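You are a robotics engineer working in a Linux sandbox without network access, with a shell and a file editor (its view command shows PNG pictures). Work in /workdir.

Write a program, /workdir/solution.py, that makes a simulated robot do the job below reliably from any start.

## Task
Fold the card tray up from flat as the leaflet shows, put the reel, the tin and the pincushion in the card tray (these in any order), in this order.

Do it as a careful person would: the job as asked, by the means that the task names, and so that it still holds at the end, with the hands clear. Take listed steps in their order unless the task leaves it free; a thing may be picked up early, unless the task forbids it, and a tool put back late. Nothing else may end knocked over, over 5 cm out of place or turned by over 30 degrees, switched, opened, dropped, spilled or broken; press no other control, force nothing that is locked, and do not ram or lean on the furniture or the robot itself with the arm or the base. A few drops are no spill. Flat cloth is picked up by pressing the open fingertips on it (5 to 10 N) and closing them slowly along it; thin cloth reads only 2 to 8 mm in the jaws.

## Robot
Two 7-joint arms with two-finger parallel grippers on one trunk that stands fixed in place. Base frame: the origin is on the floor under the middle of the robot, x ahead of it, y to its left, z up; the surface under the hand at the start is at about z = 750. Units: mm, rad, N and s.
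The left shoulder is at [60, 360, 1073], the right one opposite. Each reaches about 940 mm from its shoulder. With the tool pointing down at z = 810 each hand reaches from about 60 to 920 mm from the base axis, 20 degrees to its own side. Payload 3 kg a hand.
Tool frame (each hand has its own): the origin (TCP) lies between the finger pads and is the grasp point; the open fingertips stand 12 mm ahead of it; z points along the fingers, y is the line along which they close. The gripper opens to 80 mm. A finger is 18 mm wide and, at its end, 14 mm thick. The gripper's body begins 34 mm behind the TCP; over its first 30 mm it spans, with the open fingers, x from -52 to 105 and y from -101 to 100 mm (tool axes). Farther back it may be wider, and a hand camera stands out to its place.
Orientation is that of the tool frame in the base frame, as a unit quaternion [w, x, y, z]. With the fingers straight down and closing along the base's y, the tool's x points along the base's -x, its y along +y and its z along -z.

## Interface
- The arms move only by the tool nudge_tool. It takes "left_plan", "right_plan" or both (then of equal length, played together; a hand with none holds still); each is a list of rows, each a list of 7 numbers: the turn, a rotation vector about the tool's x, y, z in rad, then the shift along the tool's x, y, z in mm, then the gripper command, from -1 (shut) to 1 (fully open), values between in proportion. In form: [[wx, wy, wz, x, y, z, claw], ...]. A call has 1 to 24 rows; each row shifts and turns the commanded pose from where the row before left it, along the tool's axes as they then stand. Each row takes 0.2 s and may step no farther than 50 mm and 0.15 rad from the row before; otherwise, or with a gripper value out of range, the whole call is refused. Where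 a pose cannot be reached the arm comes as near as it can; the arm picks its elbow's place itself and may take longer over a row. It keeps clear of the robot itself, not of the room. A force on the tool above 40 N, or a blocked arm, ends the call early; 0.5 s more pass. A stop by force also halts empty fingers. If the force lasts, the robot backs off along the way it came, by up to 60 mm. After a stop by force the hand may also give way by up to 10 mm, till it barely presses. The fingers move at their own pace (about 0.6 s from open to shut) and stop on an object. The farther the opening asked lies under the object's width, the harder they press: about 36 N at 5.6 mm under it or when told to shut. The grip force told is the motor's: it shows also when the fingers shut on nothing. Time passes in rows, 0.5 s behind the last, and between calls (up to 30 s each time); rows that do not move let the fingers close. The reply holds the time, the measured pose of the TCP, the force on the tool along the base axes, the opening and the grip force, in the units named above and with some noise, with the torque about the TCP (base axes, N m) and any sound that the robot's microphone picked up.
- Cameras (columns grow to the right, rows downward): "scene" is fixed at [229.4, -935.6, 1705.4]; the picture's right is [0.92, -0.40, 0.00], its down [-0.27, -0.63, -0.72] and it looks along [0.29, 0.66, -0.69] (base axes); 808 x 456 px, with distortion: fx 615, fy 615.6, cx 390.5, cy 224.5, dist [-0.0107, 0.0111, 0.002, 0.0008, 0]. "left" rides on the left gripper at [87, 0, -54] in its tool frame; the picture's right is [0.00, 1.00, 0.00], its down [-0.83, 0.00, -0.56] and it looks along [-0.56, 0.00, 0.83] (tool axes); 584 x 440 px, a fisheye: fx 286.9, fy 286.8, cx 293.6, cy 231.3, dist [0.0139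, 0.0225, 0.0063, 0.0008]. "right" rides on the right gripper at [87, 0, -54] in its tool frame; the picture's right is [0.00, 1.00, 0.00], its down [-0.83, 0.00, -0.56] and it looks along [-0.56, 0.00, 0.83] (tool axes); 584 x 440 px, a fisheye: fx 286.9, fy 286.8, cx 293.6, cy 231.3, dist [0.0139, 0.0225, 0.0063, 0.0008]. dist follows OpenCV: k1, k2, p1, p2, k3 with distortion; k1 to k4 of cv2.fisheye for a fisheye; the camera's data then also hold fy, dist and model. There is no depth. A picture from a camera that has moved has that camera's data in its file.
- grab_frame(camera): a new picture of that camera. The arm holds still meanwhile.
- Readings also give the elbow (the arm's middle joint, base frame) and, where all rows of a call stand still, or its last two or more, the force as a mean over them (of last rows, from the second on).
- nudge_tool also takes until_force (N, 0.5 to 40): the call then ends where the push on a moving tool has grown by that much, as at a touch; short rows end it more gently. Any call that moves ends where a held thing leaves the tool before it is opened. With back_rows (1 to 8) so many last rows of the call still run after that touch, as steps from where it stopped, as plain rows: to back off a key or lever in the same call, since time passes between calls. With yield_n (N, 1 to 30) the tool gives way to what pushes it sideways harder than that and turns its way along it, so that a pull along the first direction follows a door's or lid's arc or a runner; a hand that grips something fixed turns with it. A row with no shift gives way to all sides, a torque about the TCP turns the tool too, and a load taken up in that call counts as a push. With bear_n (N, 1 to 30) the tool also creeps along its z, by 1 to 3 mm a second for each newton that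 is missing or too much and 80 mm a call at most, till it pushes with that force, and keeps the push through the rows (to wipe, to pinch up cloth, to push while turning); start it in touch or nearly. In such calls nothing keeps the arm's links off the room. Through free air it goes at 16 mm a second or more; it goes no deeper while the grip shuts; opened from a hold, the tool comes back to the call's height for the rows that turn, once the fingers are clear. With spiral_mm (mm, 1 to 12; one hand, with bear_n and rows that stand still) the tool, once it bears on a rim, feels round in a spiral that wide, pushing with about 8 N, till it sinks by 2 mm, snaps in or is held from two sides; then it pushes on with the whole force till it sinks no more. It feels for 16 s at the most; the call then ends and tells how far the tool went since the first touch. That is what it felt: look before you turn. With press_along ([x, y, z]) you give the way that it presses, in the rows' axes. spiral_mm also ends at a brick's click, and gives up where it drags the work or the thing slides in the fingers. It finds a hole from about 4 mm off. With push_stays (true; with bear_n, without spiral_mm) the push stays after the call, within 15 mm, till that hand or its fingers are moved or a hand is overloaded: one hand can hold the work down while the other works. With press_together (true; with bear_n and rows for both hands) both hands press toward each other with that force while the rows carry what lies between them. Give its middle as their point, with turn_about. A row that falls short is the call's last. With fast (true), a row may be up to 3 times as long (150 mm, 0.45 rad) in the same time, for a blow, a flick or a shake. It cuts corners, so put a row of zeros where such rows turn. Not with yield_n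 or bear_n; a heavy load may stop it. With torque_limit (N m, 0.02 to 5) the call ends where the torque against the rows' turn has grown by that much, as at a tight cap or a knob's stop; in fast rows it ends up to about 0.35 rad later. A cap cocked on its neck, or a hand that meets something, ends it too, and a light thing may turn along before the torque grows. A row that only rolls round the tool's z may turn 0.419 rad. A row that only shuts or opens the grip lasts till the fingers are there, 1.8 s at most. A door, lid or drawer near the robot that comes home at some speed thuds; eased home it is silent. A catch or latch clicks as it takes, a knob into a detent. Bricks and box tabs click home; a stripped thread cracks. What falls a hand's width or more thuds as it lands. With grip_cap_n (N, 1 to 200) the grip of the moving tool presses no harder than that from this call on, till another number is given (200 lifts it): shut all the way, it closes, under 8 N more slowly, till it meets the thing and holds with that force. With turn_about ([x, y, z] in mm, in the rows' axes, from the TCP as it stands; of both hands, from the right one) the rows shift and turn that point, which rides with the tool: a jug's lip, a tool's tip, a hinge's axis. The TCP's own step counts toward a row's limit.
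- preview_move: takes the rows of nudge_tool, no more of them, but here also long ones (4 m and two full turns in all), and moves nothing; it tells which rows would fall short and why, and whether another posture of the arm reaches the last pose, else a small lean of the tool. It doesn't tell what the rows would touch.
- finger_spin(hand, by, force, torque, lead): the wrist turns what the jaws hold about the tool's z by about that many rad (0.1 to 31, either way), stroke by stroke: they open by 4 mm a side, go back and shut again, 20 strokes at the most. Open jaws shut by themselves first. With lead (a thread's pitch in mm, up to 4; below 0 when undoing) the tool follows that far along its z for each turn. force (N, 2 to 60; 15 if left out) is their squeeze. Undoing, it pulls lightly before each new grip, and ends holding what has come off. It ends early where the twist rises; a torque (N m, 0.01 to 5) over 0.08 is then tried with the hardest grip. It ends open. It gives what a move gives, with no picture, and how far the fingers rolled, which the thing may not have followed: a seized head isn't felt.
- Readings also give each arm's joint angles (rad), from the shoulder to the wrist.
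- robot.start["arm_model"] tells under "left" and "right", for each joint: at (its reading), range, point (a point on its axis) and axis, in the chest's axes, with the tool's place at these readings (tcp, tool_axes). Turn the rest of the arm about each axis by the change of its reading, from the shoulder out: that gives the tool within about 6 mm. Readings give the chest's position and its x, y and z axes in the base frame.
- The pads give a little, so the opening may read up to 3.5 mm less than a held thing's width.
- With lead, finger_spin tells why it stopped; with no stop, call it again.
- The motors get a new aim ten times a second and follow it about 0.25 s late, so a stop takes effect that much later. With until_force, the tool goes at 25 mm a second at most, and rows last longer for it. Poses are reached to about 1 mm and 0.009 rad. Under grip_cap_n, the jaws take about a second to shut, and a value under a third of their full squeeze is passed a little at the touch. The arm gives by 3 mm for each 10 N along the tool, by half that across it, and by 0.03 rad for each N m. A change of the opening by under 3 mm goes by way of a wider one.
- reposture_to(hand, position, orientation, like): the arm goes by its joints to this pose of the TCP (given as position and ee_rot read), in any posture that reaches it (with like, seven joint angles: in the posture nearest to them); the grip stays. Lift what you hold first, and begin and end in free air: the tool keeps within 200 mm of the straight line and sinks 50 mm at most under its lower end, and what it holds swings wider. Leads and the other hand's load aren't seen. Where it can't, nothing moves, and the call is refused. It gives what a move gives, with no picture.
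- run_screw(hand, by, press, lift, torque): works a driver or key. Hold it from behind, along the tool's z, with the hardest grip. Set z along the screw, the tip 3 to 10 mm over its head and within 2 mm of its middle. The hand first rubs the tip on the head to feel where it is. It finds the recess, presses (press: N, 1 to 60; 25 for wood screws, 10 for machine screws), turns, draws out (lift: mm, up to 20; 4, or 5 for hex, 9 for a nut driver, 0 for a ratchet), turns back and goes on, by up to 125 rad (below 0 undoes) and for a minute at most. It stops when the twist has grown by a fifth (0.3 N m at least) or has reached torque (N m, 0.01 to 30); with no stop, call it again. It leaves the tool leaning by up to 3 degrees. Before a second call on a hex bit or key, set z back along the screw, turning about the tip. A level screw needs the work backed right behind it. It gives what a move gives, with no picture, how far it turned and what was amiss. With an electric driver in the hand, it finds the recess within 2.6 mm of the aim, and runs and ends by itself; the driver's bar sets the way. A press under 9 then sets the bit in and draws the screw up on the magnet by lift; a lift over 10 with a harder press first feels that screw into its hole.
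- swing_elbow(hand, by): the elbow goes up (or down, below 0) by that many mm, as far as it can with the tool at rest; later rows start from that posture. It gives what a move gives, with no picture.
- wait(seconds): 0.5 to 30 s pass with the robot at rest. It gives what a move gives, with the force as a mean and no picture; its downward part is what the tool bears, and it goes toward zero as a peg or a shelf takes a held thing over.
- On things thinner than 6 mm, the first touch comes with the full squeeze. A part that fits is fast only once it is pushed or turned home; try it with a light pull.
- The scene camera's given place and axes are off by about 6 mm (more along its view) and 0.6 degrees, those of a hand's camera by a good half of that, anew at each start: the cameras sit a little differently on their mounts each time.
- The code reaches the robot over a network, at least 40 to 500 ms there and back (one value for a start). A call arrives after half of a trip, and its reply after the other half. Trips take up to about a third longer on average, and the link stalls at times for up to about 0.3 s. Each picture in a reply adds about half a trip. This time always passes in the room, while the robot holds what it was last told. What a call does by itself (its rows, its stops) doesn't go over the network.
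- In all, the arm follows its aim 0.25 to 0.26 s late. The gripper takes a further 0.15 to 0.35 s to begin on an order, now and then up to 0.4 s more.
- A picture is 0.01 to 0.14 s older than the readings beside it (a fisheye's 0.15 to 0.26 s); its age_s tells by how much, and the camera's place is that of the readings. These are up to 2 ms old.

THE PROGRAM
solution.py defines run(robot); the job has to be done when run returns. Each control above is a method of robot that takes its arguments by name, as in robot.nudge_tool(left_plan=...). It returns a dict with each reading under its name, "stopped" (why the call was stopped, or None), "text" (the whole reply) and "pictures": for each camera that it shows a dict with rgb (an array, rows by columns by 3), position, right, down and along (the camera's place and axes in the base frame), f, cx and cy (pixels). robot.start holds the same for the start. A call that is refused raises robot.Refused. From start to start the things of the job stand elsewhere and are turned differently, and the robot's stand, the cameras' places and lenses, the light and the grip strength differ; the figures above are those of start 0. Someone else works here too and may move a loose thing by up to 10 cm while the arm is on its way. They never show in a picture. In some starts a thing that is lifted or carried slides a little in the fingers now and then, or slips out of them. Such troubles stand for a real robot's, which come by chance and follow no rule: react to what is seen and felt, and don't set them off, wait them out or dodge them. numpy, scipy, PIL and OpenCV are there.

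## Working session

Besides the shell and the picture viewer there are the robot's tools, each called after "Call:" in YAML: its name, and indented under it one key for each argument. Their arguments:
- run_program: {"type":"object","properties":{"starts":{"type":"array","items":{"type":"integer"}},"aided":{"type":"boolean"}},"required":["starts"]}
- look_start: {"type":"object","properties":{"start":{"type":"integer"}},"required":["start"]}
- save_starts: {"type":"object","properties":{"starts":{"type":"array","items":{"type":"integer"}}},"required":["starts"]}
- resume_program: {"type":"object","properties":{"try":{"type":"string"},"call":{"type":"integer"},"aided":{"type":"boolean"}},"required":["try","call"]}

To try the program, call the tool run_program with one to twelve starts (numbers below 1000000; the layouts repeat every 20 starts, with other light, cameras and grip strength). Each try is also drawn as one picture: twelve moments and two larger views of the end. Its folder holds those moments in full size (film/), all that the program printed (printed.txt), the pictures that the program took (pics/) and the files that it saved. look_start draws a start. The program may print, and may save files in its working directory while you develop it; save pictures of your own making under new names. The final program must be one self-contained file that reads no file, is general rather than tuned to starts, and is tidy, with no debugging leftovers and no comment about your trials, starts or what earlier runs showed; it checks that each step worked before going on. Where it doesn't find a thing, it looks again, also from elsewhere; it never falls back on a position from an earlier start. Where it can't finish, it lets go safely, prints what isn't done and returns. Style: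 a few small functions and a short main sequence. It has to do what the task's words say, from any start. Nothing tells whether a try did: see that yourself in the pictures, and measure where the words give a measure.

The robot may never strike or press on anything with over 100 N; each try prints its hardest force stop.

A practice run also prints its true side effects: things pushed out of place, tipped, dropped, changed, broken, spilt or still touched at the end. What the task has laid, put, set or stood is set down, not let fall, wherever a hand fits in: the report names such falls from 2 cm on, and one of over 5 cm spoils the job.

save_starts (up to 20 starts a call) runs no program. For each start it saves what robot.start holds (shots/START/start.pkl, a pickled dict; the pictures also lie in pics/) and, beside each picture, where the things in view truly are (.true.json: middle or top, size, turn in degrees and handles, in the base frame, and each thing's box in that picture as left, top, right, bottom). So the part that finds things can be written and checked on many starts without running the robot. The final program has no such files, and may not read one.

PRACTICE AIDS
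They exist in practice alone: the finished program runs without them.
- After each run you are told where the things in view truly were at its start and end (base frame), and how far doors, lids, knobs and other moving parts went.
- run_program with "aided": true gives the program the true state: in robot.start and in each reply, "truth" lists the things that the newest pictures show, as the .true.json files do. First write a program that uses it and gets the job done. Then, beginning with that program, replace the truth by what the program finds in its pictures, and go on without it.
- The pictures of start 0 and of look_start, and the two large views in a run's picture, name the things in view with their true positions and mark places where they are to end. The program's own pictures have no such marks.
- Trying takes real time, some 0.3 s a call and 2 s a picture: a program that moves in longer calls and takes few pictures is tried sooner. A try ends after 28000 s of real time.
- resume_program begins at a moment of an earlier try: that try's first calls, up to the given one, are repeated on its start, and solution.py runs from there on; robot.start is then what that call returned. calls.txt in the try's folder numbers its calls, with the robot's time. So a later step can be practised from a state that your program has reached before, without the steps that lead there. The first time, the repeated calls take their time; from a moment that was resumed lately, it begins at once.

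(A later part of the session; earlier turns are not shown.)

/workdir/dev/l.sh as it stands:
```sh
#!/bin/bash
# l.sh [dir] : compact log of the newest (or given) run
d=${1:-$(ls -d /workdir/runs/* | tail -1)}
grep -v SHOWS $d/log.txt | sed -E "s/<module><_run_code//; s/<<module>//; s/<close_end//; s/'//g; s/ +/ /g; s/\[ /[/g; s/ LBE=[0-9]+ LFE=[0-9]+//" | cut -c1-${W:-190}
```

```bash
cd /workdir; W=200 dev/l.sh runs/066_start5 | awk '/===== close_end/{f=1} f' | grep -vE "travel|grab<|reposture" | sed -E 's/<tuck_flap//; s/<raise_flap//; s/<draw_walls_in//; s/, push_stays: True//' | sed -n '1,3p;18,75p' | cut -c1-165
```

```text
===== close_end [left] t 379.1 {reel: array([599.5, -354. ]), tin: array([705.5, -340.5]), pincushion: array([464.5, 276. ])}
234 LOOK left BW=76 FW=68 RBE=82 RFE=84
 FIT 15 [535. 60.8] 52.6 0.63 err [-0.6 2.1] -0.4
251 straddle l* p[119.6 0.7 75.7] F[0.1 0.8 2.6] w61.7 g1 | r p[-77.8 -68.3 35.5] F[-4.4 -1.1 13.4] w2.7 g28 
252 straddle l* p[97.1 0.4 71.4] F[-0.5 0.1 1.6] w46.7 g0 | r p[-77.8 -68.4 35.5] F[-4. 0.3 12.9] w2.7 g28 
253 release {grip_cap_n: 200} l p[97.3 -0.5 71.4] F[0.7 -1.1 3.3] w47.1 g1 | r* p[-79.3 -67.4 35.2] F[0.4 0. 1. ] w22.6 g0 
254 rise l p[97.4 -0.2 71.3] F[-0.9 0.1 1.5] w46.5 g1 | r* p[-79.1 -66.8 90.4] F[-0.5 0.2 0.7] w22.6 g0 
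255 draw_walls_in l p[97.4 -0.2 71.4] F[0.1 0.5 2. ] w46.5 g0 | r* p[-109.4 -1. 80.1] F[0.1 -0.4 -0.1] w80.0 g0 
256 draw_walls_in {bear_n: 7} l p[97.3 -0.2 71.4] F[-0.2 -0.1 1.8] w46.5 g1 | r* p[-108.6 -1.3 74.4] F[0.5 -0.5 7.1] w80.0 g0 
257 draw_walls_in l p[97.3 -0.2 71.4] F[-0.2 -0.6 3. ] w46.5 g1 | r* p[-105.9 -0.7 73.1] F[-0.3 -1.5 5.8] w69.1 g0 
258 keep_down {bear_n: 10} l p[97.3 -0.2 71.4] F[-1. -0.9 2.2] w46.5 g1 | r* p[-105.4 -0.7 73. ] F[-0. -0.1 8.4] w69.1 g0 
259 draw_walls_in l p[97.3 -0.2 71.4] F[-0.6 -0.6 2. ] w46.5 g0 | r* p[-101.9 -0.8 71.9] F[-1.4 -0. 8.2] w59.6 g0 
260 keep_down {bear_n: 10} l p[97.3 -0.2 71.4] F[-0.5 -0.2 1.7] w46.5 g0 | r* p[-100.9 -0.7 71.6] F[-1.4 -0.5 10.9] w59.3 g0 
261 draw_walls_in l p[97.3 -0.2 71.4] F[0.3 0.3 1.7] w46.5 g0 | r* p[-98.5 -0.6 69.4] F[-1.5 -0.4 9.1] w48.0 g0 
262 keep_down {bear_n: 10} l p[97.3 -0.2 71.4] F[0.1 0.5 3. ] w46.5 g0 | r* p[-98.1 -0.5 69.3] F[1.1 -0.9 8.9] w47.9 g0 
263 tuck_flap l* p[95.7 0.6 64.2] F[0.1 -0.2 1.5] w42.0 g0 | r p[-98.1 -0.5 69.3] F[0.7 -0.8 7.9] w47.9 g0 
264 tuck_flap l* p[97.3 0.1 54. ] F[2.7 0.4 1. ] w27.1 g4 | r p[-98. -0.5 69.4] F[0. 0.3 7. ] w48.0 g0 
265 tuck_flap l* p[99.2 -0.5 47.1] F[-2.4 -2.5 1.2] w24.2 g1 | r p[-97.6 -0.2 69. ] F[0.1 -0.6 11.5] w47.5 g0 
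266 tuck_flap l* p[97.6 -0.3 31.9] F[-2.2 -0.4 4. ] w26.0 g1 | r p[-97.2 -0.1 69.1] F[1. -1.3 9.9] w47.8 g0 
267 tuck_flap l* p[105. 0.4 30.5] F[2.8 -0. 1.9] w9.6 g25 | r p[-97.6 -0. 69. ] F[0.8 -1.8 9.5] w47.4 g0 
268 pinch l* p[103.2 0. 31. ] F[-2.2 -0.6 0.6] w14.7 g3 | r p[-97.5 0. 69. ] F[0.2 -0.6 8.3] w47.6 g0 
269 pinch {grip_cap_n: 6} l* p[103.7 0.1 30.8] F[-3. -0.2 1.3] w13.7 g5 | r p[-97.4 0.1 69. ] F[0.7 -1. 8.5] w47.6 g0 
270 tuck_flap {bear_n: 15} l* p[103.8 -0.2 30.5] F[-1.6 4.9 12.1] w12.9 g4 | r p[-97.4 0.1 69. ] F[-0.2 -1. 10.7] w47.6 g0 
271 tuck_flap {bear_n: 30} l* p[104.1 -0.6 30.1] F[-3.7 8.8 28.4] w12.9 g5 | r p[-97.4 0.1 69. ] F[1.3 -1.5 9.6] w47.6 g0 
272 tuck_flap {bear_n: 2} l* p[105. 0.1 30.3] F[1.1 -1.6 2.5] w11.5 g4 | r p[-97.5 0.2 69. ] F[0.2 0.5 9.7] w47.6 g0 
273 tuck_flap {bear_n: 30} l* p[104.8 -0.2 28.6] F[-2.6 8.6 28.2] w12.0 g6 | r p[-97.5 0.2 68.9] F[1.2 -1.2 8.6] w47.6 g0 
274 tuck_flap {bear_n: 2} l* p[105. -0.1 29. ] F[2.1 1.6 1.1] w11.0 g4 | r p[-97.5 0.2 69. ] F[0.5 -0.3 9.2] w47.6 g0 
275 pinch l* p[104.1 -0.2 29.9] F[-0.3 -0.1 3. ] w17.5 g0 | r p[-97.5 0.2 69. ] F[0.4 -0.4 9.1] w47.8 g0 
276 pinch {grip_cap_n: 200} l* p[104. 0.1 29.9] F[0. 0.6 0. ] w9.1 g28 | r p[-97.9 0.1 69.2] F[-0.8 0.1 1.2] w51.1 g0 [stopped in row 1 (right hand): the force on th
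277 keep_down<pinch {bear_n: 10} l p[104.1 -0.1 29.9] F[0.6 0.4 -0.5] w9.1 g28 | r* p[-96.7 -0.4 67.7] F[0.6 -1.1 9.4] w47.8 g0 
278 pinch {grip_cap_n: 200} l* p[104.1 -0.6 29.9] F[-0.9 2.6 0.9] w9.1 g28 | r p[-96.7 -0.5 67.6] F[-0.7 -2.3 9.2] w47.8 g0 
279 pinch l* p[103.7 -0.5 30.3] F[-1.6 -0.2 1.4] w13.3 g1 | r p[-96.1 -1.3 65.5] F[-0.1 -2.3 8.7] w47.8 g0 
280 pinch {grip_cap_n: 6} l* p[104.6 -0.1 30.1] F[1.9 0.3 0.7] w9.2 g7 | r p[-96.4 -1.1 65.3] F[-0.1 -1.8 9.5] w48.0 g0 
281 tuck_flap {bear_n: 15} l* p[104.7 -0.4 29.8] F[1.4 6.6 16. ] w9.2 g8 | r p[-96.5 -1.1 65.4] F[-0. -3.1 9.8] w48.0 g0 
282 tuck_flap {bear_n: 30} l* p[104.5 -0.8 29. ] F[-0.8 8.2 27.6] w9.6 g8 | r p[-96.4 -1.1 65.3] F[0.2 -1.4 10.2] w47.9 g0 
283 tuck_flap {bear_n: 2} l* p[104.6 -0.8 29.1] F[1.8 0.5 -0.2] w9.6 g8 | r p[-96.2 -1.2 65.5] F[-1. -0.8 9.8] w47.9 g0 
284 tuck_flap {bear_n: 30} l* p[104.7 -1. 28.8] F[-1.1 10.2 29.8] w9.6 g8 | r p[-96.4 -1.1 65.4] F[0.4 -1.6 8.7] w47.9 g0 
285 tuck_flap {bear_n: 2} l* p[104.6 -0.8 29. ] F[0.9 1.2 2.4] w9.6 g8 | r p[-96.2 -1.2 65.5] F[-0.9 -1.2 8.9] w48.4 g0 
286 pinch l* p[104.5 -0.6 29.2] F[0.7 0.4 4.1] w13.5 g0 | r p[-96.2 -1.2 65.5] F[-0.4 -0.7 10.4] w48.4 g0 
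287 pinch {grip_cap_n: 200} l* p[104.6 -0.7 29.1] F[0.9 -0.3 3.9] w9.5 g28 | r p[-96.1 -1.2 65.5] F[-0.3 -0.8 10.6] w48.4 g0 
288 pinch l* p[104.3 -0.7 29.5] F[-1.8 1.5 1.6] w14.6 g1 | r p[-96.1 -1.2 65.3] F[0.8 -0.6 9.9] w48.4 g0 
289 pinch {grip_cap_n: 6} l* p[104.4 -0.8 29.7] F[-0.3 -0.2 0.3] w9.1 g11 | r p[-96. -1.1 65.2] F[-0.2 -1. 10.6] w48.4 g0 [stopped in row 3 (left hand): the held thi
290 pinch {grip_cap_n: 6} l* p[104.4 -0.8 29.7] F[0.3 2.6 5.3] w9.1 g11 | r p[-96. -1.1 65.3] F[0.4 -0.5 10.4] w48.4 g0 
291 tuck_flap {bear_n: 15} l* p[104.4 -0.8 29.6] F[3.3 6.3 14.5] w9.1 g11 | r p[-96. -1.1 65.3] F[0.1 -0.3 9.9] w48.1 g0 
292 tuck_flap {bear_n: 30} l* p[104.4 -1.1 29.1] F[0.8 11.2 29.8] w9.2 g11 | r p[-96.2 -1. 65.4] F[0.9 -0.5 9.1] w48.1 g0 
293 tuck_flap {bear_n: 2} l* p[104.4 -0.8 29.2] F[2.4 -1.3 1.9] w9.2 g11 | r p[-96.1 -1.2 65.5] F[-0.9 -0.6 10.8] w48.1 g0 
294 tuck_flap {bear_n: 30} l* p[104.4 -1. 29. ] F[0.4 10.7 30.5] w9.2 g11 | r p[-96.3 -1.1 65.4] F[0.1 -2.2 9.7] w48.0 g0 
295 tuck_flap {bear_n: 2} l* p[104.3 -0.9 29.1] F[2.6 -0.5 3.4] w9.2 g10 | r p[-96.1 -1. 65.5] F[-1.1 -1.6 10.6] w48.2 g0 
296 pinch l* p[104.2 -0.4 29.4] F[-2.1 0.1 1.3] w13.3 g0 | r p[-96.1 -1. 65.5] F[-1.1 -0.5 11.2] w48.2 g0 
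297 pinch {grip_cap_n: 200} l* p[104.6 -0.4 29.5] F[1.2 -0.9 1.4] w8.8 g29 | r p[-95.9 -0.8 65.3] F[-0.2 -0.3 10. ] w48.2 g0 
298 pinch l* p[104.5 -0.4 29.6] F[-0.3 0.1 2.1] w13.2 g1 | r p[-95.9 -0.8 65.3] F[0.7 -0.5 9.4] w48.2 g0 
299 pinch {grip_cap_n: 6} l* p[104.5 -0.5 29.6] F[0.4 -0.7 2.6] w8.8 g18 | r p[-95.9 -0.8 65.3] F[-0.3 -0.3 8.8] w48.2 g0 
300 tuck_flap {bear_n: 15} l* p[104.5 -0.5 29.5] F[-1. 5.9 13.9] w8.8 g18 | r p[-95.9 -0.8 65.4] F[0.2 -1.7 9.6] w48.2 g0 
301 tuck_flap {bear_n: 30} l* p[104.6 -0.7 29.3] F[-4.3 12.8 30.1] w8.8 g19 | r p[-96. -0.7 65.4] F[0.5 -1.1 9.4] w48.0 g0 
302 tuck_flap {bear_n: 2} l* p[104.6 -0.7 29.3] F[0.1 0.5 3.5] w8.8 g18 | r p[-95.7 -0.9 65.3] F[0.4 -1.6 11. ] w48.3 g0 
303 tuck_flap {bear_n: 30} l* p[104.5 -0.9 29.3] F[-3. 13.3 31.4] w8.8 g19 | r p[-95.9 -0.9 65.5] F[1.6 -2.1 9. ] w47.9 g0 
304 tuck_flap {bear_n: 2} l* p[104.5 -0.9 29.3] F[-0.3 0.8 3. ] w8.8 g19 | r p[-95.8 -0.9 65.6] F[-1.3 -0.9 10.2] w48.1 g0 
305 pinch l* p[104.3 -0.9 29.5] F[-0.5 2.4 3.3] w13.3 g0 | r p[-95.7 -0.9 65.3] F[-0.5 -0.8 10.1] w48.1 g0 
306 pinch {grip_cap_n: 200} l* p[104.4 -1. 29.5] F[-0.9 0.1 3.1] w9.0 g28 | r p[-95.7 -0.8 65.6] F[-0.3 -1.2 10.8] w48.1 g0 
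307 pinch l* p[104. -0.8 29.7] F[-0.6 0.6 0.6] w13.2 g1 | r p[-95.6 -0.8 65.6] F[-0.3 -1.1 11.8] w48.1 g0 
308 pinch {grip_cap_n: 6} l* p[104.2 -1.1 29.8] F[-1.6 0.6 3.3] w9.1 g8 | r p[-95.7 -0.7 65.3] F[-0.4 -0.6 9.3] w48.1 g0 
```

```bash
cd /workdir; W=200 dev/l.sh runs/066_start6 | awk '/===== close_end/{f=1} f' | grep -vE "travel|grab<|reposture" | sed -E 's/<tuck_flap//; s/<raise_flap//; s/<draw_walls_in//; s/, push_stays: True//' | sed -n '1,3p;18,62p' | cut -c1-165
```

```text
===== close_end [left] t 539.0 {reel: array([405.7, -534.3]), tin: array([765.7, -292.1]), pincushion: array([421.1, 320.1])}
291 LOOK left BW=80 FW=72 RBE=85 RFE=86 RWT=1
 FIT 15 [459.4 101.2] 51.5 0.59 err [-1.8 -0.7] -0.5
308 straddle l* p[117.2 -1.9 75.1] F[-0.4 0.7 2. ] w62.4 g0 | r p[-76.2 -69.7 35.7] F[-2.5 0.7 14.2] w2.6 g33 
309 straddle l* p[96.7 -1.7 71.1] F[0.3 -1. 2.6] w47.4 g1 | r p[-76.2 -69.7 35.7] F[-3.1 1.2 14.3] w2.6 g33 
310 release {grip_cap_n: 200} l p[96.3 -1.4 70.7] F[0. 0.6 2.4] w47.9 g1 | r* p[-77.8 -68.8 34.8] F[-1. 0.4 0.3] w22.7 g0 
311 rise l p[96.5 -1.4 70.7] F[-0.3 0.5 2.7] w47.9 g0 | r* p[-78.2 -68.4 91.6] F[-0.8 0.9 -0.2] w22.7 g0 
312 draw_walls_in l p[96.3 -1.5 70.8] F[0.2 0.3 2.4] w47.6 g0 | r* p[-110.2 -1.7 81.4] F[-0.1 -0.2 -0.6] w79.7 g0 
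313 draw_walls_in {bear_n: 7} l p[96.4 -1.5 70.8] F[0.3 -0. 2.9] w47.4 g1 | r* p[-109. -2.5 71.8] F[0.3 -2.5 6.7] w79.4 g0 
314 draw_walls_in l p[96.3 -1.5 70.8] F[-0.5 0.5 2.7] w47.4 g1 | r* p[-105.6 -2.7 70.4] F[0.5 -0.8 6.9] w70.0 g0 
315 keep_down {bear_n: 10} l p[96.4 -1.5 70.8] F[0.1 -0.3 2.6] w47.4 g1 | r* p[-105.6 -2.7 70.3] F[-0.9 0.3 9.8] w69.8 g0 
316 draw_walls_in l p[96.3 -1.5 70.8] F[-0.5 0.3 2.1] w47.4 g0 | r* p[-102. -2.1 68.3] F[-1.9 0.6 8.8] w59.4 g0 
317 keep_down {bear_n: 10} l p[96.3 -1.5 70.8] F[-0.7 -0.8 1.6] w47.4 g1 | r* p[-101.9 -2. 68.3] F[-1. 1.1 9.8] w59.4 g0 
318 draw_walls_in l p[96.4 -1.5 70.8] F[0.9 -0.3 2.4] w47.6 g0 | r* p[-99.2 -0.8 66.3] F[-2.2 2. 9.1] w48.2 g0 
319 keep_down {bear_n: 10} l p[96.4 -1.5 70.8] F[0.2 -0.6 1.6] w47.6 g0 | r* p[-99.2 -0.8 66.3] F[-1.6 1.5 9.3] w48.3 g0 
320 tuck_flap l* p[96.1 -0.6 64.3] F[1.5 -0.1 3. ] w42.6 g0 | r p[-99.1 -0.8 66.3] F[-0.6 2. 10.1] w48.3 g0 
321 tuck_flap l* p[96.8 -0.4 55.3] F[-0. 0.4 4.4] w35.4 g2 | r p[-99. -0.9 66.5] F[-1.8 1.1 10.2] w48.8 g2 
322 tuck_flap l* p[101.2 -0.2 48.6] F[2.6 1.3 4.2] w22.6 g3 | r p[-98.4 -1.6 66.5] F[-1.9 2.4 9.6] w48.8 g1 
323 tuck_flap l* p[99.2 -0.4 31.7] F[2.4 -0.1 2.4] w23.8 g3 | r p[-98.3 -1.8 66.6] F[-0.9 2.1 9.4] w48.5 g0 
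324 tuck_flap l* p[104.5 -0.5 30.5] F[-2.3 0.8 1.1] w9.0 g25 | r p[-98.1 -1.9 66.6] F[0.3 1.4 8.9] w48.5 g0 
325 pinch l* p[104.4 -0.2 30.7] F[-2.8 -1.1 1.3] w13.3 g1 | r p[-98.1 -2. 66.6] F[-0.4 1.8 9.1] w48.3 g1 
326 pinch {grip_cap_n: 6} l* p[105.1 -0.7 30.5] F[-2.8 -0.7 0.1] w9.7 g7 | r p[-98. -2. 66.6] F[1.4 0.7 10.9] w48.1 g0 
327 tuck_flap {bear_n: 15} l* p[105.2 -0.6 30. ] F[-3.3 4.9 14.4] w9.8 g6 | r p[-98.2 -2. 66.7] F[0.6 -0.4 10.3] w48.1 g0 
328 tuck_flap {bear_n: 30} l* p[105.3 -0.9 29.5] F[-3.6 8.7 28.6] w9.7 g6 | r p[-98.3 -2.1 66.6] F[-0.1 -0.1 11.1] w48.1 g0 
329 tuck_flap {bear_n: 2} l* p[105.5 -0.6 29.7] F[-0.7 -1.8 2.7] w9.1 g6 | r p[-98.2 -2.1 66.7] F[-0.6 0.3 9.3] w48.1 g0 
330 tuck_flap {bear_n: 30} l* p[105.6 -1. 28.8] F[-2.7 7.7 28.4] w9.3 g6 | r p[-98.2 -2.1 66.7] F[0.4 -0. 9.5] w48.2 g0 
331 tuck_flap {bear_n: 2} l* p[105.7 -0.6 29. ] F[-0.6 -1.3 2.6] w9.3 g6 | r p[-98.1 -2. 66.7] F[0.2 -1. 9.2] w48.2 g0 
332 pinch l* p[105.8 -0.4 29.2] F[0.1 -1.2 3.2] w13.6 g0 | r p[-98.1 -2. 66.7] F[-0.5 0.4 8.8] w48.2 g0 
333 pinch {grip_cap_n: 200} l* p[105.7 -0.3 29.2] F[0.7 -1. 4.5] w8.9 g33 | r p[-98.1 -2. 66.7] F[-0.5 -0.3 9.4] w48.2 g0 
334 pinch l* p[105.2 -0. 29.7] F[-2.1 -0.6 2.5] w13.3 g1 | r p[-98.1 -2. 66.7] F[0.3 -0.3 8.9] w48.1 g0 
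335 pinch {grip_cap_n: 6} l* p[105.9 -0. 29.6] F[-0.4 -0.7 2.2] w9.3 g7 | r p[-98.1 -2. 66.7] F[-0.1 -0.1 9.3] w48.1 g0 
336 tuck_flap {bear_n: 15} l* p[105.9 -0.2 29.4] F[-2.3 5.1 14.2] w9.3 g8 | r p[-98.1 -2. 66.6] F[-1.5 -0.4 11.7] w48.1 g0 
337 tuck_flap {bear_n: 30} l* p[105.8 -0.5 28.9] F[-4.5 10.8 29.5] w9.4 g8 | r p[-98. -2.1 66.7] F[-0.4 -0.6 11.7] w48.2 g0 
338 tuck_flap {bear_n: 2} l* p[105.8 -0.5 29.1] F[-1. 1.9 3.9] w9.4 g8 | r p[-98. -2.1 66.7] F[-0.2 -0.8 9.5] w48.2 g0 
339 tuck_flap {bear_n: 30} l* p[105.9 -0.7 28.9] F[-3.4 11. 30. ] w9.4 g8 | r p[-98. -2.1 66.7] F[0.4 0.1 11.1] w48.2 g0 
340 tuck_flap {bear_n: 2} l* p[105.9 -0.7 29. ] F[-0. 0.9 2.7] w9.4 g8 | r p[-98. -2.1 66.7] F[-1.3 -0.4 10.1] w48.2 g0 
341 pinch l* p[105.6 -0.5 29.4] F[-0.7 0.9 3.6] w13.5 g1 | r p[-98. -2.2 66.7] F[-0.4 -0.6 9. ] w48.1 g0 
342 pinch {grip_cap_n: 200} l* p[105.8 -0.5 29.4] F[1.2 -0.3 3.7] w8.9 g33 | r p[-97.9 -2.1 66.7] F[-0.1 1.2 8.6] w48.1 g0 
343 pinch l* p[105.4 -0.6 29.4] F[-0.2 0.9 3.6] w13.0 g1 | r p[-97.9 -2.1 66.7] F[-0.1 -0.1 9. ] w48.1 g0 
344 pinch {grip_cap_n: 6} l* p[105.7 -0.6 29.5] F[-0. 0.4 3.1] w8.8 g22 | r p[-97.9 -2.1 66.7] F[-0.7 -0.2 9. ] w48.1 g0 
345 tuck_flap {bear_n: 15} l* p[105.6 -0.7 29.4] F[-0.1 4. 15.8] w8.8 g22 | r p[-97.9 -2.1 66.7] F[-0.3 -0.3 9.4] w48.1 g0 
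346 tuck_flap {bear_n: 30} l* p[105.7 -0.9 29.1] F[-1.7 10.7 29.2] w8.9 g22 | r p[-97.9 -2.1 66.7] F[-0.8 -1.4 10.8] w48.1 g0 
347 tuck_flap {bear_n: 2} l* p[105.7 -0.6 29.2] F[0.4 -3. 3.2] w8.9 g22 | r p[-97.9 -2.1 66.7] F[-1.6 0.3 9.9] w48.1 g0 
348 tuck_flap {bear_n: 30} l* p[105.7 -0.7 29.1] F[-2.4 10.4 30.7] w8.9 g23 | r p[-97.9 -2.1 66.7] F[0.6 -1.1 10.7] w48.1 g0 
349 tuck_flap {bear_n: 2} l* p[105.7 -0.7 29.1] F[0.8 0.5 2.5] w8.9 g22 | r p[-97.9 -2.1 66.7] F[-0.8 -0.5 9.1] w48.1 g0 
350 pinch l* p[105.6 -0.4 29.3] F[0.6 1.7 3.6] w13.1 g1 | r p[-97.9 -2.1 66.7] F[0.1 0.2 10.4] w48.1 g0 
351 pinch {grip_cap_n: 200} l* p[105.8 -0.3 29.3] F[2.5 -0.2 1.5] w9.0 g33 | r p[-97.8 -2.1 66.7] F[-0.7 -0.1 9.5] w48.1 g0 
352 pinch l* p[105.3 0. 29.5] F[-1. -0.9 0.8] w13.1 g0 | r p[-97.8 -2.1 66.7] F[-1.4 0.2 9.5] w48.1 g0 
```

```bash
cd /workdir && wc -l src/* && cat src/a_base.py
```

```text
  312 src/a_base.py
  279 src/b_see.py
  297 src/c_fold.py
  263 src/d_things.py
   67 src/z_dbg.py
 1218 total
"""Fold the card tray from its flat blank, then put the reel, the tin and the pincushion in it.

Lengths are mm and angles degrees. Places on the tray are given as (u, v, z): u runs along it
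to the robot's left, v across it towards the robot, and z up from the table.
"""
import contextlib
import itertools
import re

import cv2
import numpy as np
from scipy import ndimage
from scipy.optimize import minimize
from scipy.spatial.transform import Rotation

HANDS = ("left", "right")
SIDE = {"left": 1, "right": -1}
OTHER = {"left": "right", "right": "left"}
UP = np.array([0.0, 0.0, 1.0])
STAY = [(None, None, None)]  # a way point is (position, axes, opening); None keeps what is

TABLE = 750.0
TIP = 12.3         # from the TCP to the fingertips
FINGER = 13.5      # thickness of a fingertip
NEAREST = 320      # from its shoulder that a hand can be, upright and at any height
VIEW = 200         # height of the TCP for a close look

CARD = 2.8         # thickness of the card
END = 108.0        # u of the end walls' hinges
EAR = 105.0        # u of the ears' hinges
EDGE = 66.5        # v of the long walls' hinges
WALL = 58.5        # height of a wall

# name: radius, height, height of the TCP in the grasp, u of its place in the tray
THINGS = {"reel": (17, 48, 34, 0), "tin": (25, 28, 26, -58), "pincushion": (24, 34, 23, 58)}


class Trouble(Exception):
    """A step has not gone as it should."""


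def expect(condition, otherwise):
    if not condition:
        raise Trouble(otherwise)


# ---------------------------------------------------------------- geometry

def sin(angle):
    return np.sin(np.radians(angle))


def cos(angle):
    return np.cos(np.radians(angle))


def turn(axis, angle):
    return Rotation.from_rotvec(np.radians(angle) * axis).as_matrix()


def bearing(vector):
    return np.degrees(np.arctan2(vector[1], vector[0]))


def apart(a, b):
    return np.hypot(a[0] - b[0], a[1] - b[1])


def facing(heading, lean=0):
    """Tool axes with the fingers down and the camera towards heading; the top leans that way."""
    out = np.array([cos(heading), sin(heading), 0.0])
    return turn(np.cross(UP, out), lean) @ np.column_stack([out, np.cross(out, UP), -UP])


def heading_of(hand, direction):
    """The bearing of a direction, within the full turn that the hand's wrist can make."""
    least = -45 * SIDE[hand]
    return (bearing(direction) - least) % 360 + least


def shoulder(hand):
    return np.array([60.0, 360.0 * SIDE[hand], TABLE])


def within_reach(hand, point, farthest=800):
    """The point, moved towards or away from the hand's shoulder till the upright hand can be over it."""
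    away = (point - shoulder(hand)) * (1, 1, 0)
    return point + away * (np.clip(np.linalg.norm(away), NEAREST, farthest) / np.linalg.norm(away) - 1)


class Frame:
    """A place and a turn on the table, as those of the tray."""

    def __init__(self, centre, yaw=0.0):
        self.centre, self.yaw = np.array([centre[0], centre[1], TABLE]), yaw % 180
        self.axes = turn(UP, self.yaw)
        self.u, self.v = self.axes[:, 0], self.axes[:, 1]
        # Each hand works on the end at its own side and on the long wall that faces its side.
        self.near, self.far = ("right", "left") if self.yaw > 90 else ("left", "right")
        self.wall = {self.near: 1, self.far: -1}

    def at(self, u, v, z):
        return self.centre + np.stack(np.broadcast_arrays(u, v, z), -1) @ self.axes.T

    def local(self, point):
        return (point - self.centre) @ self.axes

    def outside(self, point):
        """How far the point lies outside the tray's walls; below 0, inside them."""
        return max(abs(self.local(point))[:2] - (END - 4, EDGE))

    def along(self, hand, lean=0):
        """Tool axes with jaws that close along the tray."""
        return facing(self.yaw + 90 * self.wall[hand], lean)

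    def across(self, hand, lean=0):
        """Tool axes with jaws that close across the tray."""
        return facing(self.yaw + 90 - 90 * SIDE[hand], lean)

    def route(self, goal):
        """Frames in small steps from this one to the goal."""
        count = int(max(apart(goal.centre, self.centre) / 20, abs(goal.yaw - self.yaw) / 5)) + 2
        return [Frame(self.centre + k * (goal.centre - self.centre), self.yaw + k * (goal.yaw - self.yaw))
                for k in np.linspace(0, 1, count)]


# ---------------------------------------------------------------- arms

class Arms:
    """Moves the hands to poses in the base frame, keeping track of what they were told."""

    def __init__(self, robot):
        self.robot, self.reply = robot, robot.start
        self.aim = {h: (self.position(h), self.axes(h), min(self.width(h), 80.0)) for h in HANDS}
        self.unsure = set()   # hands whose aim is only an estimate, after a push
        self.holder = None    # the hand that keeps the tray down, and its force
        self.heard = ""

    def position(self, hand):
        return np.array(self.reply[hand + "_position"], float)

    def axes(self, hand):
        return Rotation.from_quat(np.roll(self.reply[hand + "_ee_rot"], -1)).as_matrix()

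    def width(self, hand):
        return self.reply[hand + "_grip_width"]

    def force(self, hand):
        return np.array(self.reply[hand + "_contact_force"], float)

    def feels(self, hand):
        """The size of the force on the hand, as a mean where its last rows stood still."""
        return np.linalg.norm(self.reply.get(hand + "_mean force", self.force(hand)))

    def shifted(self, hand, shift, opening=None):
        return self.aim[hand][0] + shift, None, opening

    def settle(self, hand):
        self.aim[hand] = (self.position(hand), self.axes(hand), self.aim[hand][2])

    def split(self, paths, step):
        """One pose a row for each hand; the hands pass their way points together."""
        poses = {h: [self.aim[h]] for h in paths}
        for points in itertools.zip_longest(*paths.values(), fillvalue=STAY[0]):
            legs = {}
            for hand, point in zip(paths, points):
                start = poses[hand][-1]
                goal = [old if new is None else new for old, new in zip(start, point)]
                legs[hand] = (start, goal[0] - start[0],
                              Rotation.from_matrix(start[1].T @ goal[1]).as_rotvec(), goal[2] - start[2])
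            rows = int(max(max(np.linalg.norm(shift) / step, np.linalg.norm(spin) / 0.14)
                           for _, shift, spin, _ in legs.values()) - 1e-6) + 1
            for hand, (start, shift, spin, widen) in legs.items():
                notches = max(1, min(rows, int(abs(widen) / 3.2)))  # the jaws take no steps under 3 mm
                poses[hand] += [(start[0] + k * shift, start[1] @ Rotation.from_rotvec(k * spin).as_matrix(),
                                 start[2] + widen * round(k * notches) / notches)
                                for k in np.arange(1, rows + 1) / rows]
        return {h: p[1:] for h, p in poses.items()}

    def row(self, hand, pose):
        position, axes, _ = self.aim[hand]
        self.aim[hand] = pose
        spin = Rotation.from_matrix(axes.T @ pose[1]).as_rotvec()
        return [float(x) for x in (*spin, *(axes.T @ (pose[0] - position)), np.clip(pose[2] / 40 - 1, -1, 1))]

    def track(self, hand, options):
        """Bring the hand's aim up to date after a call."""
        position, axes, opening = self.aim[hand]
        if "bear_n" in options:
            way = axes @ np.array(options.get("press_along", UP))
            if options.get("press_together"):
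                way = self.position(OTHER[hand]) - self.position(hand)
            way = way / np.linalg.norm(way)
            give = 0.15 * (1 + abs(way @ axes[:, 2])) * self.force(hand)
            self.aim[hand] = (position + way * (way @ (self.position(hand) - give - position)), axes, opening)
            self.unsure.add(hand)
        elif np.linalg.norm(self.force(hand)) < 2.2:
            if hand in self.unsure:
                self.settle(hand)
                self.unsure.discard(hand)
            elif np.linalg.norm(self.position(hand) - position) > 2.8:
                self.aim[hand] = (self.position(hand), axes, opening)

    def send(self, poses, options):
        """Play up to 24 rows. Returns why they were stopped, or None."""
        for hand in HANDS:
            if hand not in poses and np.linalg.norm(self.force(hand)) > 2.2:
                self.settle(hand)
                self.unsure.add(hand)
        plans = {h + "_plan": [self.row(h, pose) for pose in rows] for h, rows in poses.items()}
        try:
            self.reply = self.robot.nudge_tool(**plans, **options)
        except self.robot.Refused as why:
            for hand in poses:
                self.settle(hand)
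            raise Trouble(f"a move was refused: {why}")
        self.heard += " ".join(re.findall(r"heard:.*", self.reply["text"]))
        short = [float(mm) for mm in re.findall(r"short by ([\d.]+) mm", self.reply["text"])]
        for hand in poses:
            if self.reply["stopped"] or short:
                self.settle(hand)
                self.unsure.add(hand)
            else:
                self.track(hand, options)
        expect(max(short, default=0) < 5, "a pose is out of reach")
        return self.reply["stopped"]

    def move(self, paths, step=35, resume=0, **options):
        """Take the hands through their way points; after a stop, go on up to `resume` times.

        Returns True where a touch (until_force) ended the move.
        """
        poses = self.split(paths, step)
        for first in range(0, len(next(iter(poses.values()))), 24):
            why = self.send({h: p[first:first + 24] for h, p in poses.items()}, options)
            if why and "until_force" in options and re.search("as much as was asked|passed its limit", why):
                return True
            if why:
                expect(resume > 0, why)
                if self.holder and "force" in why:
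                    self.keep_down(*self.holder)
                done = first + int((re.findall(r"row (\d+)", why) or [1])[0]) - 1
                return self.move({h: p[done:] for h, p in poses.items()}, step, resume - 1, **options)
        return False

    def go(self, hand, *points, **options):
        return self.move({hand: list(points)}, **options)

    def both(self, path, **options):
        return self.move({h: path(h) for h in HANDS}, **options)

    def lower(self, paths, slack=0):
        """Go down where nothing should be in the way, except on the last few mm."""
        if self.move(paths, step=5, until_force=8):
            left = [self.position(h)[2] - min(p[0][2] for p in path if p[0] is not None) for h, path in paths.items()]
            expect(max(left) < slack, "something is in the way of the fingers")

    def keep_down(self, hand, force):
        self.holder = None
        self.go(hand, *STAY * 4, resume=1, bear_n=force, push_stays=True)
        self.holder = (hand, force)

    def rise(self, hands=HANDS, height=140):
        def path(hand):
            position = self.aim[hand][0]
            clear, top = [position + UP * max(0, TABLE + z - position[2]) for z in (80, height)]
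            return [(clear, None, None), (within_reach(hand, top, 1000), None, None)]

        self.move({h: path(h) for h in hands}, resume=2)

    def travel(self, goals):
        """Rise, then go through the air to a pose for each hand, turning the way that the wrists allow."""
        def halfway(hand, position, axes, _):
            headings = [heading_of(hand, a[:, 0]) for a in (self.aim[hand][1], axes)]
            return within_reach(hand, (self.aim[hand][0] + position) / 2), facing(np.mean(headings)), None

        if min(self.aim[h][0][2] for h in goals) < TABLE + 125:
            self.rise(goals)
        self.move({h: [halfway(h, *goal), goal] for h, goal in goals.items()}, step=45)
        for hand in goals:
            self.raise_elbow(hand)

    def raise_elbow(self, hand):
        """Bring a twisted arm back into one upright plane, where it leaves room for the other."""
        joints, (position, axes, _) = self.reply[hand + "_joint angles"], self.aim[hand]
        if max(abs(joints[2]), abs(joints[4])) > 0.25:
            swing = -SIDE[hand] * np.radians(bearing(position - shoulder(hand)))
            roll = swing + SIDE[hand] * np.radians(heading_of(hand, axes[:, 0]) - 180)
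            tilt = (apart(position, shoulder(hand)) - 450) / 400
            like = [float(x) for x in (swing, tilt, 0, joints[3], 0, joints[5], roll)]
            orientation = np.roll(Rotation.from_matrix(axes).as_quat(), 1).tolist()
            with contextlib.suppress(self.robot.Refused):
                self.reply = self.robot.reposture_to(hand=hand, position=position.tolist(), orientation=orientation,
                                                     like=like)

    def release(self, hands):
        """Take the push off the hands, then open them a little."""
        wider = {h: min(80, self.width(h) + 20) if self.width(h) > 1.5 else None for h in hands}
        self.move({h: [self.shifted(h, (0.25, 0.25, 0.45) * self.force(h)), *STAY, (None, None, wider[h])]
                   for h in hands}, resume=2, grip_cap_n=200)

    def let_go(self):
        """Open the hands, draw them back from what they push on and take them up; the holder goes last."""
        groups = [[OTHER[self.holder[0]]], [self.holder[0]]] if self.holder else [HANDS]
        self.holder = None
        for hands in groups:
            self.release(hands)
            for _ in range(10):
                pushes = {h: self.force(h) * (1, 1, 0) for h in hands if apart(self.force(h), (0, 0)) > 2.5}
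                if pushes:
                    self.move({h: [self.shifted(h, 10 * f / np.linalg.norm(f))] for h, f in pushes.items()}, resume=1)
            self.rise(hands, 170)
```

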